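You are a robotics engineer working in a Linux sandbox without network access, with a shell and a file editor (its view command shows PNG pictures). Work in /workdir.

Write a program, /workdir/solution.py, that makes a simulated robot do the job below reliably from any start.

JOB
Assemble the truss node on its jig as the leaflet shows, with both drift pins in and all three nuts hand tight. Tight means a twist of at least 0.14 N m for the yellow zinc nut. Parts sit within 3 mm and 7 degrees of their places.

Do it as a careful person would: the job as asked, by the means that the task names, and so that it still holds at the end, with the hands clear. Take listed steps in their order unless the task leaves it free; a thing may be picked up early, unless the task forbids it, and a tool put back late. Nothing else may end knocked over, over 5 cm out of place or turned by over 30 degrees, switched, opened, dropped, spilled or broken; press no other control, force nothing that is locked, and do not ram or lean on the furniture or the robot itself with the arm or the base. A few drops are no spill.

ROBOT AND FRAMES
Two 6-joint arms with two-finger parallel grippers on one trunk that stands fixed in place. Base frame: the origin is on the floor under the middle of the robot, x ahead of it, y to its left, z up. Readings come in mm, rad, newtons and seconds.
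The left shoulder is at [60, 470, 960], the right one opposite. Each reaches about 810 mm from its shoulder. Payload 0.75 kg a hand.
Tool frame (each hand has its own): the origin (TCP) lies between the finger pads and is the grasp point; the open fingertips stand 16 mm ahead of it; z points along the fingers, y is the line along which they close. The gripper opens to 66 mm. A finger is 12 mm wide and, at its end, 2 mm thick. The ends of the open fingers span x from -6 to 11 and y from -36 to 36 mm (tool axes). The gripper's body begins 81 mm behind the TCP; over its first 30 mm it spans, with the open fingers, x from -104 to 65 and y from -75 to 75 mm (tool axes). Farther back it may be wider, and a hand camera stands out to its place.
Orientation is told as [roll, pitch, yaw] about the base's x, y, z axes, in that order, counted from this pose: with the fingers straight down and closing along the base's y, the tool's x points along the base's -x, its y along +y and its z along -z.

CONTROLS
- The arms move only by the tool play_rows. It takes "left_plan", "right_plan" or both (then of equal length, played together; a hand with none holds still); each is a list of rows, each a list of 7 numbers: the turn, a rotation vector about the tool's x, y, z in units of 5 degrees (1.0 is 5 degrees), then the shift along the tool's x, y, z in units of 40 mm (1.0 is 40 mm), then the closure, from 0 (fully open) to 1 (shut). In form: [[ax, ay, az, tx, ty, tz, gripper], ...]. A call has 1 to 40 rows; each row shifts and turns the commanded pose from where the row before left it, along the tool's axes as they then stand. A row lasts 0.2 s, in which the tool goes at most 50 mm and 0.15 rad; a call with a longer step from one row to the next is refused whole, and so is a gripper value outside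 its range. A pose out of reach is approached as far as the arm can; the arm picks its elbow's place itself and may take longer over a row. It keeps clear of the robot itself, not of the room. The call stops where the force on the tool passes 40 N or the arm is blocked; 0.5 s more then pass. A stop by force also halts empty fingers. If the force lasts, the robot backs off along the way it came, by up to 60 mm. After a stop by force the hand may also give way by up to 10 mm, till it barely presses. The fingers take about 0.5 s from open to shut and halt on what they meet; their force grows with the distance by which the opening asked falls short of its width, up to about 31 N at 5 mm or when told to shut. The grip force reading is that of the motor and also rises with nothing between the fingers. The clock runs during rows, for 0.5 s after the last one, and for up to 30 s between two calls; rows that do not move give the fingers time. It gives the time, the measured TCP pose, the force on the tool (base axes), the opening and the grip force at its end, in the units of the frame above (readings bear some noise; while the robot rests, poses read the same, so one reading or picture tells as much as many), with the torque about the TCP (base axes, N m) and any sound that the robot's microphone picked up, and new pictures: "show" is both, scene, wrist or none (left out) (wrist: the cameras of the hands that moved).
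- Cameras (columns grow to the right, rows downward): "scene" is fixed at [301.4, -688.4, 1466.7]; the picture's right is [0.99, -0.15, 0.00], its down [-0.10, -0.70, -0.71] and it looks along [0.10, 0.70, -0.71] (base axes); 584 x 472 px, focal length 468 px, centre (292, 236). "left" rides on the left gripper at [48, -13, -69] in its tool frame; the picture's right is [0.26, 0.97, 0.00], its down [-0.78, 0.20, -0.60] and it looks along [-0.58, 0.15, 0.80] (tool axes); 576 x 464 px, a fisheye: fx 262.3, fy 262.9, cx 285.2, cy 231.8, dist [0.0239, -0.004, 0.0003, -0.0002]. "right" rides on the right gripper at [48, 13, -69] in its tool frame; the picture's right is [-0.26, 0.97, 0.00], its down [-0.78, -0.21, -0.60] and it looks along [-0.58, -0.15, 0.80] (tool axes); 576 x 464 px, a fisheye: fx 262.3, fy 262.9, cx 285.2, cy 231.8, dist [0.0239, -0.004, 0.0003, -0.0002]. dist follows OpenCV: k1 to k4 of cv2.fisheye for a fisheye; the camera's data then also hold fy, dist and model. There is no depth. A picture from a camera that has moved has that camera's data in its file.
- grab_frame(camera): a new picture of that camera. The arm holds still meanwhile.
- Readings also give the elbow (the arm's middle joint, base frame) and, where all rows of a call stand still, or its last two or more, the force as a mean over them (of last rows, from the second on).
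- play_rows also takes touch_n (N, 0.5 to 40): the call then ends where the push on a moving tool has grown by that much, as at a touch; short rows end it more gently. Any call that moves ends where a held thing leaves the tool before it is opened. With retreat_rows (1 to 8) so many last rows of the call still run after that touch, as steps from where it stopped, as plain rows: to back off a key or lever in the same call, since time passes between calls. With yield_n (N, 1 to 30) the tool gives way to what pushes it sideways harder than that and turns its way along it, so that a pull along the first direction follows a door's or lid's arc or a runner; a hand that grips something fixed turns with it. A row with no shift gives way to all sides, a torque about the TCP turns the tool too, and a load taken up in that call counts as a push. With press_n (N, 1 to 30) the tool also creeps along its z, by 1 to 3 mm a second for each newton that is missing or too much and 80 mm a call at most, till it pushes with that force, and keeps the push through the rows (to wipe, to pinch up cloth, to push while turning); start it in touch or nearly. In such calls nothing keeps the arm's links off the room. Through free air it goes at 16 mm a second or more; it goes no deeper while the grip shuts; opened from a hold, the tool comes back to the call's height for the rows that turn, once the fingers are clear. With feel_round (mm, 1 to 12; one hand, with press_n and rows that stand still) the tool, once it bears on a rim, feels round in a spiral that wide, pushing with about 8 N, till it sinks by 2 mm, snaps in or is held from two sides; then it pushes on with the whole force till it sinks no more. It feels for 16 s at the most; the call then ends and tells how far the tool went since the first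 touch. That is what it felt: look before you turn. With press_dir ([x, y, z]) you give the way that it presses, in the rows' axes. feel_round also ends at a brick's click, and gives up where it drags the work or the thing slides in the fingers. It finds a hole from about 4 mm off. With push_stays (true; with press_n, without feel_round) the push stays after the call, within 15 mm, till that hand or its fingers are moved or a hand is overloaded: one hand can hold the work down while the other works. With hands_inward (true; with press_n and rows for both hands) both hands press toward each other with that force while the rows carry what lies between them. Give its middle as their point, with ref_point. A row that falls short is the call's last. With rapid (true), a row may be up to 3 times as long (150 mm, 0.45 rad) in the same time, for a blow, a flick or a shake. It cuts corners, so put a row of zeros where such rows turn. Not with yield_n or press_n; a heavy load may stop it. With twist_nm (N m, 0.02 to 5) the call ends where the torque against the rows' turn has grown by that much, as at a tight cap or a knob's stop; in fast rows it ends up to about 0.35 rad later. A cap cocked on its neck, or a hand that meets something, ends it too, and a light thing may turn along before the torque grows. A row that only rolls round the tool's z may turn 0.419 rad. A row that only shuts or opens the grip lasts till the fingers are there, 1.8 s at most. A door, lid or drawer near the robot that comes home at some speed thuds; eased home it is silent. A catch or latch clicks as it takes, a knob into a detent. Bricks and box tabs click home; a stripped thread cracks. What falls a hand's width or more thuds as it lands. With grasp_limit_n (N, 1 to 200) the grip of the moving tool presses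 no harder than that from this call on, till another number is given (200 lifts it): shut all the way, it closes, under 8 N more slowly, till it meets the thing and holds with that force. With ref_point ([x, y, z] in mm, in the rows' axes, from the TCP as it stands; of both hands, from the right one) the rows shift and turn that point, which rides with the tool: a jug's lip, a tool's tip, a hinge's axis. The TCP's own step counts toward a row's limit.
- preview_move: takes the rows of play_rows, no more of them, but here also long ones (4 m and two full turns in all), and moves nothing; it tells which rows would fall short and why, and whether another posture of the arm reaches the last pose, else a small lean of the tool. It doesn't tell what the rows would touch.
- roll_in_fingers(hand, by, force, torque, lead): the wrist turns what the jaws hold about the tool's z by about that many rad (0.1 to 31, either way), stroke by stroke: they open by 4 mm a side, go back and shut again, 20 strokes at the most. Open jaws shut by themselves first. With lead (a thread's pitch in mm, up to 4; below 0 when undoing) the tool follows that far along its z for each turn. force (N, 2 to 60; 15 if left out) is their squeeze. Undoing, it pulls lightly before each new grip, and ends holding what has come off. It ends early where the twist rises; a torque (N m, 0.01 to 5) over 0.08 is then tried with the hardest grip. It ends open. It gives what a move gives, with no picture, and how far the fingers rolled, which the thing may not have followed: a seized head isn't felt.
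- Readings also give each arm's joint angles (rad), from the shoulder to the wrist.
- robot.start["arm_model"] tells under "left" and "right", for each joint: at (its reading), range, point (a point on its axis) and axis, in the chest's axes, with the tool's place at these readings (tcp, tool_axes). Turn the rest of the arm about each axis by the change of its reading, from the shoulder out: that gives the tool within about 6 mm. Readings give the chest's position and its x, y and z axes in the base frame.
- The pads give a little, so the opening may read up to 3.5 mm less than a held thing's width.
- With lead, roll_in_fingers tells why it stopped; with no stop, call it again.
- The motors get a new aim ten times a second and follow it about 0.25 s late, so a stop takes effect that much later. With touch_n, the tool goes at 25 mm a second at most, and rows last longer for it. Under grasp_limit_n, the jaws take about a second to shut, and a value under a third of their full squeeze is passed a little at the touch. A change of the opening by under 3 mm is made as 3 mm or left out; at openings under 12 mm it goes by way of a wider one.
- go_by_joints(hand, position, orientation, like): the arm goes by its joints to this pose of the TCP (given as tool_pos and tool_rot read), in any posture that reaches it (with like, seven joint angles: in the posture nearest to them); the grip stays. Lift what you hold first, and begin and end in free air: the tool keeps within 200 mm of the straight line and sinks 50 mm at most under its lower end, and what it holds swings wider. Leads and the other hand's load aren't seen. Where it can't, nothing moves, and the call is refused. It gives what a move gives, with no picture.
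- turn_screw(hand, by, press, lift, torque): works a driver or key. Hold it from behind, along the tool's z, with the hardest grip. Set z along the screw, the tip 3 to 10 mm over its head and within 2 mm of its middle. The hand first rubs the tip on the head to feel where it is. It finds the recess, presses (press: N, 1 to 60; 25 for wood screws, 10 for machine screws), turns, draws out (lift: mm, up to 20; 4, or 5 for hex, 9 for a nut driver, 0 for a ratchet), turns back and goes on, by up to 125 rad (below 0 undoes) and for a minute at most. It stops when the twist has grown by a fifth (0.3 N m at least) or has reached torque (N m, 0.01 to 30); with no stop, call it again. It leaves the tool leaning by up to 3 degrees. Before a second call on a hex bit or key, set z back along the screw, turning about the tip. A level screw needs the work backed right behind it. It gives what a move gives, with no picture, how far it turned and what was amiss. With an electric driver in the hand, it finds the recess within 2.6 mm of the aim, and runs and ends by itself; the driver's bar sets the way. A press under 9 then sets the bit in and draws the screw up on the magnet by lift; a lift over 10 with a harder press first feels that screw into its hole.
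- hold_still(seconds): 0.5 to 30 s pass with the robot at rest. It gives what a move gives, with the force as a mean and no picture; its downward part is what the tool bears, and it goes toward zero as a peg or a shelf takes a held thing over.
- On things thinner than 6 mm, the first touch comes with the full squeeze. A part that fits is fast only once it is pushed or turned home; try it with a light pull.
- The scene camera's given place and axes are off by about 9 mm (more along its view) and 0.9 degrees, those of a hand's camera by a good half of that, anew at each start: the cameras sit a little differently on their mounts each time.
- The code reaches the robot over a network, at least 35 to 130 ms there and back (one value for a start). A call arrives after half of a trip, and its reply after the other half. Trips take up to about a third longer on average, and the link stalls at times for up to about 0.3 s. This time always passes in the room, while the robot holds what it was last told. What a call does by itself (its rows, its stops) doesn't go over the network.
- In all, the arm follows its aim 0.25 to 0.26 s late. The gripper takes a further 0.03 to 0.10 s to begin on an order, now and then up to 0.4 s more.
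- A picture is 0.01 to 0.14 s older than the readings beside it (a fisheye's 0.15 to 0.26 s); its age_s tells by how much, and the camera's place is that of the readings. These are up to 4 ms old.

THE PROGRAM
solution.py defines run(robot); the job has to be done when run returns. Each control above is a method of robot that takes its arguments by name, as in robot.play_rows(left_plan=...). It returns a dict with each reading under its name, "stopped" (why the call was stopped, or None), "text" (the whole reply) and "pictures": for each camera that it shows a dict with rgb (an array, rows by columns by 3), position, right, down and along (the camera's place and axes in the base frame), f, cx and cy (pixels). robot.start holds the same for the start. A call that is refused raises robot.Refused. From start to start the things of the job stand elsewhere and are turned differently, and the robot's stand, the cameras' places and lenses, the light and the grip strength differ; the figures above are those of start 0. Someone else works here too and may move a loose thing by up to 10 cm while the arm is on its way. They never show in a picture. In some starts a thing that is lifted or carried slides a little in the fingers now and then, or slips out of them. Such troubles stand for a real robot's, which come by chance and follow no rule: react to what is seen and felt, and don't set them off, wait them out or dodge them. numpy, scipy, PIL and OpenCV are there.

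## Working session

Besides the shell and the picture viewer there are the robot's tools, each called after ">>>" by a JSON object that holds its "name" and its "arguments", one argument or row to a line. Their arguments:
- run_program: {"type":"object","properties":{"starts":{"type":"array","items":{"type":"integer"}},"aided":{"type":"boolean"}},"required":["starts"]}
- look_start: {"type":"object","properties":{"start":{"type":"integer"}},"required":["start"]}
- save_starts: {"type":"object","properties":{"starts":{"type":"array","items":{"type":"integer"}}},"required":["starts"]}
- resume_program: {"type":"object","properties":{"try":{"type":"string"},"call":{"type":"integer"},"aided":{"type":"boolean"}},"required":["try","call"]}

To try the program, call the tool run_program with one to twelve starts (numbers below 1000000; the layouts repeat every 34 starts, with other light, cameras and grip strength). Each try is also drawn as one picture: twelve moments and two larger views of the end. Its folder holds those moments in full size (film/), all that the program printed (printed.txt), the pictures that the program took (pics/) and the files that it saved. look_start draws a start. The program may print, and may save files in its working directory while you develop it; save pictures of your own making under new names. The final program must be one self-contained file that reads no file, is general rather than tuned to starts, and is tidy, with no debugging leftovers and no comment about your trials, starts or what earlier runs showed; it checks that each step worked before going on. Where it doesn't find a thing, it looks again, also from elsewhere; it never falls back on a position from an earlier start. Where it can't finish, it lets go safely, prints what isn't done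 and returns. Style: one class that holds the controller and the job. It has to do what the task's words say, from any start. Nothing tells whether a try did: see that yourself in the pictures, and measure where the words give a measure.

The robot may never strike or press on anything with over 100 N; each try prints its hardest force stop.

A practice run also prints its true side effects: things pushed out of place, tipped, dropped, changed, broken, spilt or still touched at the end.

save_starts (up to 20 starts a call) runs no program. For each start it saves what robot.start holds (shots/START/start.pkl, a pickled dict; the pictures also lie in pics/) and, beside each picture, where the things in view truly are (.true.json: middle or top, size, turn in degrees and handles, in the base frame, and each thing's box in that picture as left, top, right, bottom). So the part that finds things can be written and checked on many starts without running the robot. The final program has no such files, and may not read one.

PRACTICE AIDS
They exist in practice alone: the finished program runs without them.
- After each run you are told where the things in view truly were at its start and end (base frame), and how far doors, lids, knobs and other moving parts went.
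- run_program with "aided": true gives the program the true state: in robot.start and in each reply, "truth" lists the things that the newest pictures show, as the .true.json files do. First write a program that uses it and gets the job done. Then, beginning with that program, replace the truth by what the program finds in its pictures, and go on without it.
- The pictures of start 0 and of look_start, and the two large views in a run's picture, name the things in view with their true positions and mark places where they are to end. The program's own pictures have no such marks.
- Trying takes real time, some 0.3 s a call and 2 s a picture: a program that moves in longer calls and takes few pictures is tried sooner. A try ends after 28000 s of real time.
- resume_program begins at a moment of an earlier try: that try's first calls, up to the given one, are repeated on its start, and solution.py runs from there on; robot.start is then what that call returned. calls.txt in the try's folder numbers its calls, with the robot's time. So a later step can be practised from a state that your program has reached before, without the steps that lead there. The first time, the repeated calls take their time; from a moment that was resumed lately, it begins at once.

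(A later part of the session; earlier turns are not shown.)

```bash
    return shift(y=width / 2), shift(y=-width / 2) @ np.diag([1.0, -1, 1, 1])


def fingers(width):
    return join(*(moved(FINGER, frame) for frame in finger_frames(width)))


def finger_points(width):
    return np.vstack([carry(frame, FINGER_POINTS) for frame in finger_frames(width)])


def finger_probe(width):
    """Points on the fingers' edges, set a little inward, and points in the air round their tips."""
    shape = fingers(width)
    outward = unit(shape.face_a + shape.face_b)
    wedge = (shape.paint == DARK) & (shape.points[:, 2] > -38)
    around = (shape.points + 3 * outward)[wedge & (shape.points[:, 2] > -15)]
    return make_probe(thinned((shape.points - outward)[wedge], 4), DARK, thinned(around, 3), DARK)
EOF
cat > things.py <<'EOF'
from arm import *


# ---------------------------------------------------------------- the jig; its origin is under the chord's middle

TABLE = 740.0
PLATE_TOP, GUSSET_TOP, CHORD_TOP, STUD_TOP = 12.0, 36.0, 52.0, 58.5
TUBE_LINE, LEFT_LINE, RIGHT_LINE = rot_z(0.0), rot_z(45 * DEGREE), rot_z(-45 * DEGREE)
STUDS = [TUBE_LINE @ shift(75), LEFT_LINE @ shift(95), RIGHT_LINE @ shift(95)]
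SOCKETS = [LEFT_LINE @ shift(225), RIGHT_LINE @ shift(195)]
PITCH = 1.75


def make_jig():
    plate = oblong(-29.6, 224.6, -195, 195)
    pieces = [
        solid([ring(plate, 0), ring(plate, PLATE_TOP - 0.8), ring(plate - 0.8 * np.sign(plate), PLATE_TOP)], BLUE, 5),
        moved(prism(oblong(PLATE_TOP, CHORD_TOP, -24.9, 24.9, 1.7), -180, 180, RED, step=5),
              pose((0, 0, 0), [[0, 1, 0], [0, 0, 1], [1, 0, 0]])),
        prism([(24, -115), (59.7, -115), (101.7, -73), (101.7, 73), (59.7, 115), (24, 115)], 27.7, GUSSET_TOP, RED),
        block(188.3, 205.3, -25.5, 25.5, PLATE_TOP, 22, BLUE, creases=True),
        block(188.3, 205.3, 19.1, 25.5, 22, 40, BLUE, creases=True),
        block(188.3, 205.3, -25.5, -19.1, 22, 40, BLUE, creases=True)]
    stud = solid([ring(circle(radius, 16), z) for radius, z in ((5.95, GUSSET_TOP), (5.95, 55.5), (5.1, STUD_TOP))],
                 GREY, step=2.5, creases=True)
    pieces += [moved(stud, frame) for frame in STUDS]
    for x, y, _ in place_of(np.array(SOCKETS)):
        pieces += [block(x - 18.8, x + 18.8, y - 18.8, y + 18.8, PLATE_TOP, GUSSET_TOP, BLUE, creases=True),
                   bore(6.75, PLATE_TOP, GUSSET_TOP, BLUE, (x, y))]
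    return join(*pieces)


def jig_probe():
    grid = np.stack(np.meshgrid(np.arange(-20, 220, 17), np.arange(-187, 190, 22)), -1).reshape(-1, 2)
    red = distance(ring(grid, 32), JIG.hulls[1:3]) < -4
    blue = distance(ring(grid, 32), JIG.hulls[1:3]) > 15
    around = thinned(block(-45, 240, -210, 210, 0, 1, step=10).points, 25)
    return make_probe(np.vstack([ring(grid[red], GUSSET_TOP), ring(grid[blue], PLATE_TOP)]),
                      np.repeat([RED, BLUE], [red.sum(), blue.sum()]), around, BLUE)


JIG = make_jig()
JIG_PROBE = jig_probe()

# The holder's origin is under its middle washer, the rest's under the short brace; x points away from the robot.
HOLDER = join(block(-110.5, 114.5, -85, 85, 0, 10), block(54, 114.5, -85, 85, 10, 40), block(-3, 3, -80, 80, 10, 18))
REST = join(block(-125, 125, -100, 100, 0, 8), block(-122, 41, 40, 50, 8, 21), block(-122, 41, -50, -40, 8, 21),
            block(53, 122, -45, -35, 8, 21))
LEAFLET = join(*(block(z / 2, 195, -212, 212, z, z + 15) for z in range(0, 265, 15)))
LEAFLET_PROBE = make_probe(
    np.array([(z / 2, y, z) for z in (5, 20, 60, 130, 200) for y in np.linspace(-204, 204, 9)]), GREY,
    np.array([(-10, y, 0) for y in np.linspace(-200, 200, 12)] + [(z / 2, y, z) for y in (-225, 225) for z in (3, 20)]),
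    GREY)


# ---------------------------------------------------------------- the parts; z is along a part's hole or a pin

def grip(at, tilt, depth=TIP[2], offset=TIP[0]):
    """The tool's pose when it closes along y on the point at, which lies this far along the fingers."""
    return shift(*at) @ rot_y(tilt) @ DOWN @ shift(-offset, 0, -depth)


def flat_grips(bottom, limit, edge=0.0):
    """Grips on a flat part, with the fingertips' lower corner at the height bottom, and their costs."""
    grips, costs = [], []
    for tilt in np.arange(-limit, limit + 1, 5) * DEGREE:
        toward = np.clip(tilt / (10 * DEGREE), -1, 1) * edge
        height = bottom + (5 * np.abs(np.sin(tilt)) - toward * np.sin(tilt))
        grips.append(grip((0, 0, height), tilt, offset=TIP[0] - toward))
        costs.append((tilt / (30 * DEGREE)) ** 2)
    return np.array(grips), np.array(costs)


def make_kind(name, paint, shape, width, mass, twins, stances, grips, hole=0.0, band=2.0, drop=0.0):
    """A kind of part.

    width: across the grip. twins: turns that leave it as it was. stances: ways it may lie, each with the lowest and
    highest its middle may be over the table. hole: x of the hole that goes on a stud. drop: how far it may fall.
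    """
    corners = np.vstack([hull.corners for hull in shape.hulls])
    low, high = corners.min(0), corners.max(0)
    random = np.random.default_rng(0)
    cloud = random.uniform(low - 7, high + 7, (6000, 3))
    outside = distance(cloud, shape.hulls)
    holes = shape.points[shape.crease & ((shape.face_b * shape.face_a).sum(1) == 0)
                         & (distance(shape.points + 3 * shape.face_b, shape.hulls) < 0.01)]
    solid_there = np.ones(len(cloud), bool)
    for centre in (hole, -hole) if len(holes) else ():
        solid_there &= length(cloud[:, :2] - (centre, 0)) > 6.8
    inside = cloud[(outside < -0.7) & solid_there][:40]
    around = cloud[(outside > 3) & (outside < 7) & (np.abs(cloud[:, 2]) < band)][:40]
    return Record(name=name, paint=paint, shape=shape, width=width, mass=mass, twins=np.array(twins), stances=stances,
                  grips=grips[0], grip_costs=grips[1], hole=hole, drop=drop, half=high,
                  probe=make_probe(inside, paint, around, paint), points=np.vstack([corners, thinned(shape.points, 6)]))


def make_tube():
    tab = prism([(-80, -17), (-77, -19.9), (-3, -19.9), (-3, 19.9), (-77, 19.9), (-80, 17)], -3.9, 3.9, RED, creases=True)
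    pipe = moved(prism(circle(16.85, 40), -20, 80, RED, creases=True), rot_y(np.pi / 2))
    options = [(roll, tilt, flip) for roll in np.arange(-90, 91, 10) * DEGREE for tilt in np.arange(-40, 41, 10) * DEGREE
               for flip in (0, np.pi)]
    grips = np.array([shift(8) @ rot_x(roll) @ rot_z(flip) @ grip((0, 0, 0), tilt, 6, 2.5) for roll, tilt, flip in options])
    costs = np.array([(tilt / (35 * DEGREE)) ** 2 + (roll / (60 * DEGREE)) ** 2 for roll, tilt, _ in options])
    return make_kind('tube strut', RED, join(tab, pipe, bore(6.75, -3.9, 3.9, RED, (-60, 0))), 33.7, 0.38,
                     rot_x(turns(2)), [(rot_x(roll * DEGREE), 15, 50) for roll in (-38, 0, 38)], (grips, costs), hole=-60)


def make_brace(name, paint, half, mass):
    holes = [bore(6.85, -3.95, 3.95, paint, (x, 0)) for x in (20 - half, half - 20)]
    shape = join(prism(oblong(0.2 - half, half - 0.2, -19.8, 19.8, 3), -3.95, 3.95, paint), *holes)
    return make_kind(name, paint, shape, 40, mass, rot_z(turns(2)), [(np.eye(4), 3, 58)], flat_grips(-3.2, 45),
                     hole=20 - half)


def make_pin():
    shape = solid([ring(circle(radius, 16), z) for radius, z in ((3.9, -42.5), (6.3, -27.5), (6.3, 27.5), (3.9, 42.5))],
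                  DARK, step=2)
    options = [(station, tilt) for station in (0, 7, 14, 21) for tilt in np.arange(-110, 111, 10) * DEGREE]
    grips = np.array([grip((0, 0, station), tilt, 7, 2.5) for station, tilt in options])
    costs = np.array([(tilt / (60 * DEGREE)) ** 2 for _, tilt in options])
    return make_kind('drift pin', DARK, shape, 12.6, 0.07, rot_z(turns(24)),
                     [(np.eye(4), 50, 58), (rot_y(np.pi / 2), 5, 50)], (grips, costs), band=50)


def make_washer():
    shape = join(prism(circle(14.05), -1.5, 1.5, GREY), bore(6.4, -1.5, 1.5, GREY))
    shallow, deep = flat_grips(-1.3, 30, 2.5), flat_grips(-3.5, 30, 2.5)
    return make_kind('washer', GREY, shape, 28, 0.01, rot_z(turns(24)), [(np.eye(4), 1, 55)],
                     (np.vstack([deep[0], shallow[0]]), np.r_[deep[1], shallow[1] + 0.5]), drop=3.0)


def make_nut():
    shape = join(prism(circle(10.95, 6) @ [[0, 1], [1, 0]] @ rot_z(np.pi / 6)[:2, :2], -4.9, 4.9, ZINC, step=2, creases=True),
                 bore(5.9, -4.9, 4.9, ZINC))
    return make_kind('nut', ZINC, shape, 19, 0.015, rot_z(turns(6)),
                     [(np.eye(4), 4, 60), (np.eye(4), 4, 20), (rot_x(np.pi / 2), 8, 25)], flat_grips(-3.0, 35, 1.5))


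TUBE, PIN, WASHER, NUT = make_tube(), make_pin(), make_washer(), make_nut()
LONG_BRACE, SHORT_BRACE = make_brace('long brace', GREY, 85, 0.41), make_brace('short brace', YELLOW, 70, 0.33)
COUNTS = [(TUBE, 1), (LONG_BRACE, 1), (SHORT_BRACE, 1), (PIN, 2), (WASHER, 3), (NUT, 3)]
EOF
cat > dbg.py <<'EOF'
from things import *
from montage import montage
import pickle, json, glob, os, sys, time
np.set_printoptions(precision=2,suppress=True,linewidth=200)
def draw(view,items,scale=2,reach=3,crop=None,gamma=1):
    im=cv2.resize(np.clip(255*(view.rgb[...,::-1]/255)**gamma,0,255).astype('u1'),None,fx=scale,fy=scale,interpolation=cv2.INTER_CUBIC)
    allp=[]
    for it in items:
        shape,placed=it[:2]; bl=list(it[2]) if len(it)>2 else view.fingers
        keep,px,n=outline(view,shape,placed,bl)
        if len(keep)==0: continue
        off,tr=find_edges(view,shape,keep,px,n,reach); allp.append(px)
        for p,nn,o,t in zip(px,n,off,tr):
            a=tuple(((p+.5)*scale-.5).round().astype(int))
            cv2.circle(im,a,1 if scale>1.2 else 0,(0,255,0) if t>.3 and abs(o)<1 else (0,255,255) if t>.3 else (255,0,255),-1)
    if crop:
        c=(np.clip(project(view,items[0][1][:3,3]),0,[575,463])*scale).astype(int); h=int(crop*scale//2)
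        im=cv2.copyMakeBorder(im,h,h,h,h,0)[c[1]:c[1]+2*h,c[0]:c[0]+2*h]
    return im
EOF
cat > tmp/t1.py <<'EOF'
from dbg import *
print(NUT.shape.hulls[0].corners[:6]); print(len(FINGER_POINTS),len(BODY.points),len(JIG.points),len(JIG_PROBE.points),[(k.name,len(k.probe.points),len(k.points),len(k.grips)) for k,_ in COUNTS])
A={h:Record(name=h,side=s,shoulder=np.array([60,470*s,960.])) for h,s in(('left',1),('right',-1))}
rng=np.random.default_rng(0); ims=[]
for s in range(34):
    st=pickle.load(open(f'shots/{s}/start.pkl','rb'))
    for h in A:
        q=read_joints(A[h],st); T=forward(A[h],q); assert abs(backward(A[h],T)-q).max()<1e-6
        v=make_view(st['pictures'][h]); M=inverse(T)@v.given; v.frame=M; w=st[h+'_width']
        Ad=adjoint(inverse(M)); D=Ad@spread(5,.6)@Ad.T
        Ad=adjoint(M); D=Ad@spread(5,.6)@Ad.T
        t0=time.time(); b,sc=climb([v],finger_probe(w),np.eye(4),D,rng); t1=time.time()
        f=track(v,fingers(w),inverse(M),D,reaches=(16,12,8,5,3,2),start=inverse(M)@b)
        d=to_twist(inverse(M)@inverse(f.placed)); d[3:]/=DEGREE
        print(s,h[0],place_of(M),'sc %.2f share %.2f'%(sc,f.share),d,'%.2f %.2f'%(t1-t0,time.time()-t1))
        if f.share<.55: ims.append(draw(v,[(fingers(w),f.placed)],1,gamma=.7))
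if ims: montage(ims[:12],'tmp/m.png',4)
EOF
python3 tmp/t1.py
```

```text
[[  5.47   9.48  -4.9 ]
 [ 10.95   0.    -4.9 ]
 [  5.48  -9.48  -4.9 ]
 [ -5.47  -9.48  -4.9 ]
 [-10.95  -0.    -4.9 ]
 [ -5.47   9.48  -4.9 ]]
92 212 2992 252 [('tube strut', 80, 552, 342), ('long brace', 80, 192, 19), ('short brace', 80, 168, 19), ('drift pin', 80, 176, 92), ('washer', 80, 128, 26), ('nut', 80, 44, 15)]
0 l [ 46.97 -12.6  -69.83] sc 0.49 share 0.81 [-5.18 -4.54 -8.16 -0.5  -0.04  0.15] 0.09 0.03
0 r [ 48.91  13.5  -69.92] sc 0.53 share 0.79 [ 3.6   3.71  6.93 -0.45  0.05  0.2 ] 0.08 0.04
1 l [ 47.71 -12.05 -69.95] sc 0.50 share 0.78 [-5.46 -1.67 -4.59  0.03  0.25 -0.1 ] 0.07 0.03
1 r [ 48.75  11.02 -69.68] sc 0.48 share 0.75 [ 0.2   0.2  -9.54  0.03 -0.16  0.21] 0.06 0.03
2 l [ 48.1  -12.13 -70.12] sc 0.50 share 0.76 [ 3.82 -2.39  3.21  0.17  0.25  0.03] 0.07 0.03
2 r [ 48.52  11.37 -69.61] sc 0.49 share 0.71 [ 0.53 -3.81 -8.01 -0.38 -0.2  -0.1 ] 0.07 0.04
3 l [ 47.91 -13.02 -69.63] sc 0.44 share 0.68 [ 0.27  3.   11.25  0.16  0.29 -0.12] 0.07 0.03
3 r [ 46.81  12.91 -69.82] sc 0.48 share 0.75 [-3.09  0.69  0.47 -0.42 -0.06  0.15] 0.06 0.03
4 l [ 47.29 -12.25 -69.9 ] sc 0.51 share 0.80 [ 0.56  4.63  9.92 -0.47  0.31  0.21] 0.07 0.04
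4 r [ 49.11  11.77 -69.96] sc 0.37 share 0.44 [ 3.83  0.5   3.65  0.24 -0.48  0.47] 0.06 0.04
5 l [ 47.31 -12.43 -69.92] sc 0.46 share 0.81 [ 2.39 -8.33 -4.92 -0.51  0.19  0.22] 0.07 0.04
5 r [ 49.3   13.36 -69.81] sc 0.48 share 0.76 [-4.61  0.94  0.41 -0.6   0.08  0.36] 0.08 0.04
6 l [ 47.47 -12.53 -69.84] sc 0.49 share 0.70 [-3.64  4.35  2.99 -0.07  0.15  0.27] 0.07 0.03
6 r [ 49.2   13.32 -69.68] sc 0.49 share 0.77 [-6.8   0.49  1.03  0.11  0.    0.36] 0.07 0.03
7 l [ 47.66 -11.98 -69.98] sc 0.52 share 0.78 [-3.63  3.87  0.11 -0.27  0.24 -0.28] 0.07 0.03
7 r [ 49.02  11.66 -69.8 ] sc 0.48 share 0.79 [ -2.24   1.36 -11.03   0.17  -0.43   0.13] 0.07 0.03
8 l [ 47.89 -12.4  -69.79] sc 0.40 share 0.74 [-2.72 -0.25 -4.81  0.    0.2   0.02] 0.07 0.03
8 r [ 48.34  11.38 -69.69] sc 0.49 share 0.80 [-0.46  3.05 -3.   -0.24 -0.09  0.19] 0.07 0.04
9 l [ 48.26 -12.61 -69.84] sc 0.52 share 0.79 [ 3.96  1.69  6.24  0.14  0.5  -0.48] 0.07 0.03
9 r [ 46.87  12.04 -69.77] sc 0.52 share 0.79 [-2.49 -0.74  0.29  0.28 -0.31 -0.29] 0.08 0.03
10 l [ 48.02 -13.   -70.12] sc 0.45 share 0.74 [ 3.09  1.55 12.31 -0.22  0.61 -0.14] 0.07 0.03
10 r [ 46.83  13.52 -69.65] sc 0.50 share 0.73 [  4.91   0.57 -11.93  -0.41   0.06  -0.12] 0.07 0.04
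11 l [ 48.01 -12.84 -70.05] sc 0.50 share 0.80 [ 6.28 -5.32 -0.13  0.28  0.56  0.25] 0.06 0.03
11 r [ 41.15  10.72 -62.73] sc 0.23 share 0.28 [ 0.08 -2.97 -1.58 -0.04 -0.11 -0.22] 0.07 0.04
12 l [ 47.37 -12.84 -69.99] sc 0.51 share 0.75 [-5.8  -2.41  9.39  0.06 -0.26 -0.3 ] 0.06 0.03
12 r [ 48.11  14.09 -69.86] sc 0.53 share 0.81 [-1.86  5.19  9.26 -0.6   0.33 -0.04] 0.07 0.03
13 l [ 47.62 -12.24 -69.63] sc 0.50 share 0.77 [ 4.37 -1.63  1.79 -0.15  0.33  0.29] 0.06 0.03
13 r [ 48.91  12.7  -69.91] sc 0.50 share 0.79 [-1.05 -1.48  4.72  0.07 -0.55 -0.42] 0.07 0.03
14 l [ 47.59 -13.23 -69.9 ] sc 0.50 share 0.76 [ 2.57 -2.76  3.05 -0.18  0.06 -0.29] 0.06 0.03
14 r [ 47.09  13.93 -69.87] sc 0.47 share 0.77 [-3.92  0.66 -1.14 -0.76  0.01 -0.58] 0.06 0.03
15 l [ 47.91 -13.17 -69.93] sc 0.53 share 0.77 [-0.54  4.14 -3.42  0.07  0.18 -0.41] 0.06 0.03
15 r [ 45.9   13.31 -69.6 ] sc 0.53 share 0.79 [-1.85  0.82 -0.61 -0.03 -0.22 -0.44] 0.07 0.03
16 l [ 48.21 -12.77 -70.07] sc 0.52 share 0.75 [-5.2  -1.83  2.25 -0.1   0.33  0.21] 0.06 0.04
16 r [ 46.27  12.03 -69.96] sc 0.54 share 0.81 [ 4.2   1.62 -5.91 -0.18  0.01  0.17] 0.07 0.03
17 l [ 48.33 -12.94 -70.2 ] sc 0.50 share 0.78 [ 3.61  0.43 -0.09  0.1   0.17 -0.02] 0.06 0.03
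17 r [ 46.05  12.37 -70.19] sc 0.50 share 0.76 [ 2.27 -0.91  0.34 -0.15 -0.02 -0.15] 0.07 0.04
18 l [ 47.77 -12.35 -69.86] sc 0.49 share 0.77 [-3.13 -5.56 -2.84 -0.24  0.32  0.54] 0.07 0.03
18 r [ 48.87  12.13 -69.88] sc 0.49 share 0.81 [ 6.11 -3.26 -5.25  0.2   0.11 -0.29] 0.06 0.03
19 l [ 47.83 -12.13 -69.81] sc 0.51 share 0.78 [ 2.93 -0.86 -2.78 -0.25  0.1  -0.32] 0.06 0.04
19 r [ 48.32  11.77 -69.58] sc 0.51 share 0.78 [ 1.45  0.11 -4.37 -0.06 -0.48  0.64] 0.08 0.03
20 l [ 47.78 -13.07 -69.75] sc 0.34 share 0.66 [-4.9   0.45  2.79 -0.2   0.04  0.13] 0.06 0.03
20 r [ 46.7   13.29 -69.7 ] sc 0.44 share 0.76 [-1.55  0.44  0.74 -0.13 -0.1  -0.13] 0.06 0.03
21 l [ 48.09 -12.22 -70.02] sc 0.51 share 0.79 [ 2.81 -1.32  1.91 -0.23  0.2  -0.54] 0.07 0.04
21 r [ 48.9   11.58 -69.81] sc 0.54 share 0.77 [ 4.37  1.24  1.6  -0.06 -0.05 -0.23] 0.08 0.03
22 l [ 47.96 -12.93 -69.76] sc 0.49 share 0.79 [ 5.69 -3.78  8.35  0.41  0.6   0.  ] 0.06 0.03
22 r [ 46.46  12.97 -69.78] sc 0.51 share 0.79 [-0.94 -2.98 -0.99 -0.76  0.1   0.04] 0.07 0.03
23 l [ 48.38 -12.35 -70.17] sc 0.48 share 0.80 [ 2.15  0.78 -1.41 -0.23  0.55  0.26] 0.07 0.03
23 r [ 47.    11.08 -70.01] sc 0.47 share 0.79 [  1.41  -2.79 -11.29  -0.18  -0.1    0.04] 0.07 0.04
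24 l [ 47.38 -12.79 -69.81] sc 0.52 share 0.79 [ 0.51  0.8  -7.29 -0.2   0.6  -0.32] 0.07 0.04
24 r [ 48.92  13.86 -70.07] sc 0.53 share 0.82 [ 5.93  4.05  4.2  -0.03 -0.53 -0.23] 0.07 0.04
25 l [ 47.82 -12.15 -69.7 ] sc 0.52 share 0.78 [-2.86 -1.29  0.3   0.38  0.18  0.2 ] 0.07 0.03
25 r [ 49.09  11.78 -69.79] sc 0.50 share 0.77 [ 1.77 -2.51 -3.78 -0.33 -0.08  0.64] 0.07 0.03
26 l [ 47.12 -12.32 -69.87] sc 0.53 share 0.78 [-3.24 -2.99 -4.28  0.14  0.27 -0.  ] 0.07 0.03
26 r [ 49.48  12.66 -69.64] sc 0.40 share 0.42 [-5.29  3.08  5.63  0.26  0.47 -0.54] 0.08 0.03
27 l [ 47.28 -12.29 -69.84] sc 0.49 share 0.76 [ 5.51  2.19 -2.07 -0.12  0.18  0.12] 0.07 0.04
27 r [ 49.32  13.5  -69.83] sc 0.42 share 0.74 [-4.81  0.44  2.05  0.17  0.23  0.3 ] 0.07 0.03
28 l [ 47.36 -13.2  -69.96] sc 0.49 share 0.80 [ 1.81 -2.39  3.84 -0.15  0.18 -0.12] 0.06 0.03
28 r [ 47.22  13.86 -69.4 ] sc 0.49 share 0.77 [ 3.87 -0.87  0.03 -0.28  0.06 -0.31] 0.06 0.04
29 l [ 47.5  -12.56 -69.78] sc 0.49 share 0.75 [0.37 4.25 0.39 0.06 0.23 0.05] 0.07 0.03
29 r [ 49.23  12.91 -69.79] sc 0.39 share 0.71 [-0.54 -2.06 -9.33 -0.17 -0.26  0.17] 0.07 0.04
30 l [ 47.32 -12.95 -70.  ] sc 0.52 share 0.81 [-4.97 -2.79 -0.55 -0.19  0.36 -0.19] 0.07 0.04
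30 r [ 47.23  14.27 -70.15] sc 0.50 share 0.80 [-2.46 -0.2  -3.34  0.1  -0.17  0.15] 0.08 0.04
31 l [ 48.35 -12.46 -69.87] sc 0.50 share 0.80 [ 1.4  -2.98 -4.35 -0.04  0.3  -0.01] 0.06 0.03
31 r [ 47.38  10.96 -69.98] sc 0.43 share 0.66 [ 1.35 -1.21 -0.48 -0.06 -0.13  0.28] 0.07 0.03
32 l [ 48.3  -12.52 -69.85] sc 0.52 share 0.79 [ 3.95  2.34  1.65  0.27  0.43 -0.26] 0.06 0.03
32 r [ 46.57  12.2  -69.66] sc 0.49 share 0.70 [ 4.58 -2.14 -7.97  0.11 -0.33 -0.23] 0.07 0.03
33 l [ 47.48 -12.96 -69.74] sc 0.57 share 0.83 [-2.67  3.62  2.24  0.19 -0.33  0.34] 0.07 0.03
33 r [ 47.73  13.9  -69.68] sc 0.52 share 0.73 [ 1.09  3.01  0.1  -0.37  0.2  -0.31] 0.07 0.03
```

```bash
cd /workdir; ls; cat mk.sh; wc -l geo.py vis.py arm.py things.py dbg.py
```

```text
arm.py
base.py
dbg.py
geo.py
kin.py
mk.sh
montage.py
old
pics
plot.py
runs
shots
solution.py
src
start0
things.py
tmp
vis.py
#!/bin/bash
cat "$@" | grep -v '^from kin import\|^from base import' > solution.py
  221 geo.py
  215 vis.py
   98 arm.py
  141 things.py
   19 dbg.py
  694 total
```

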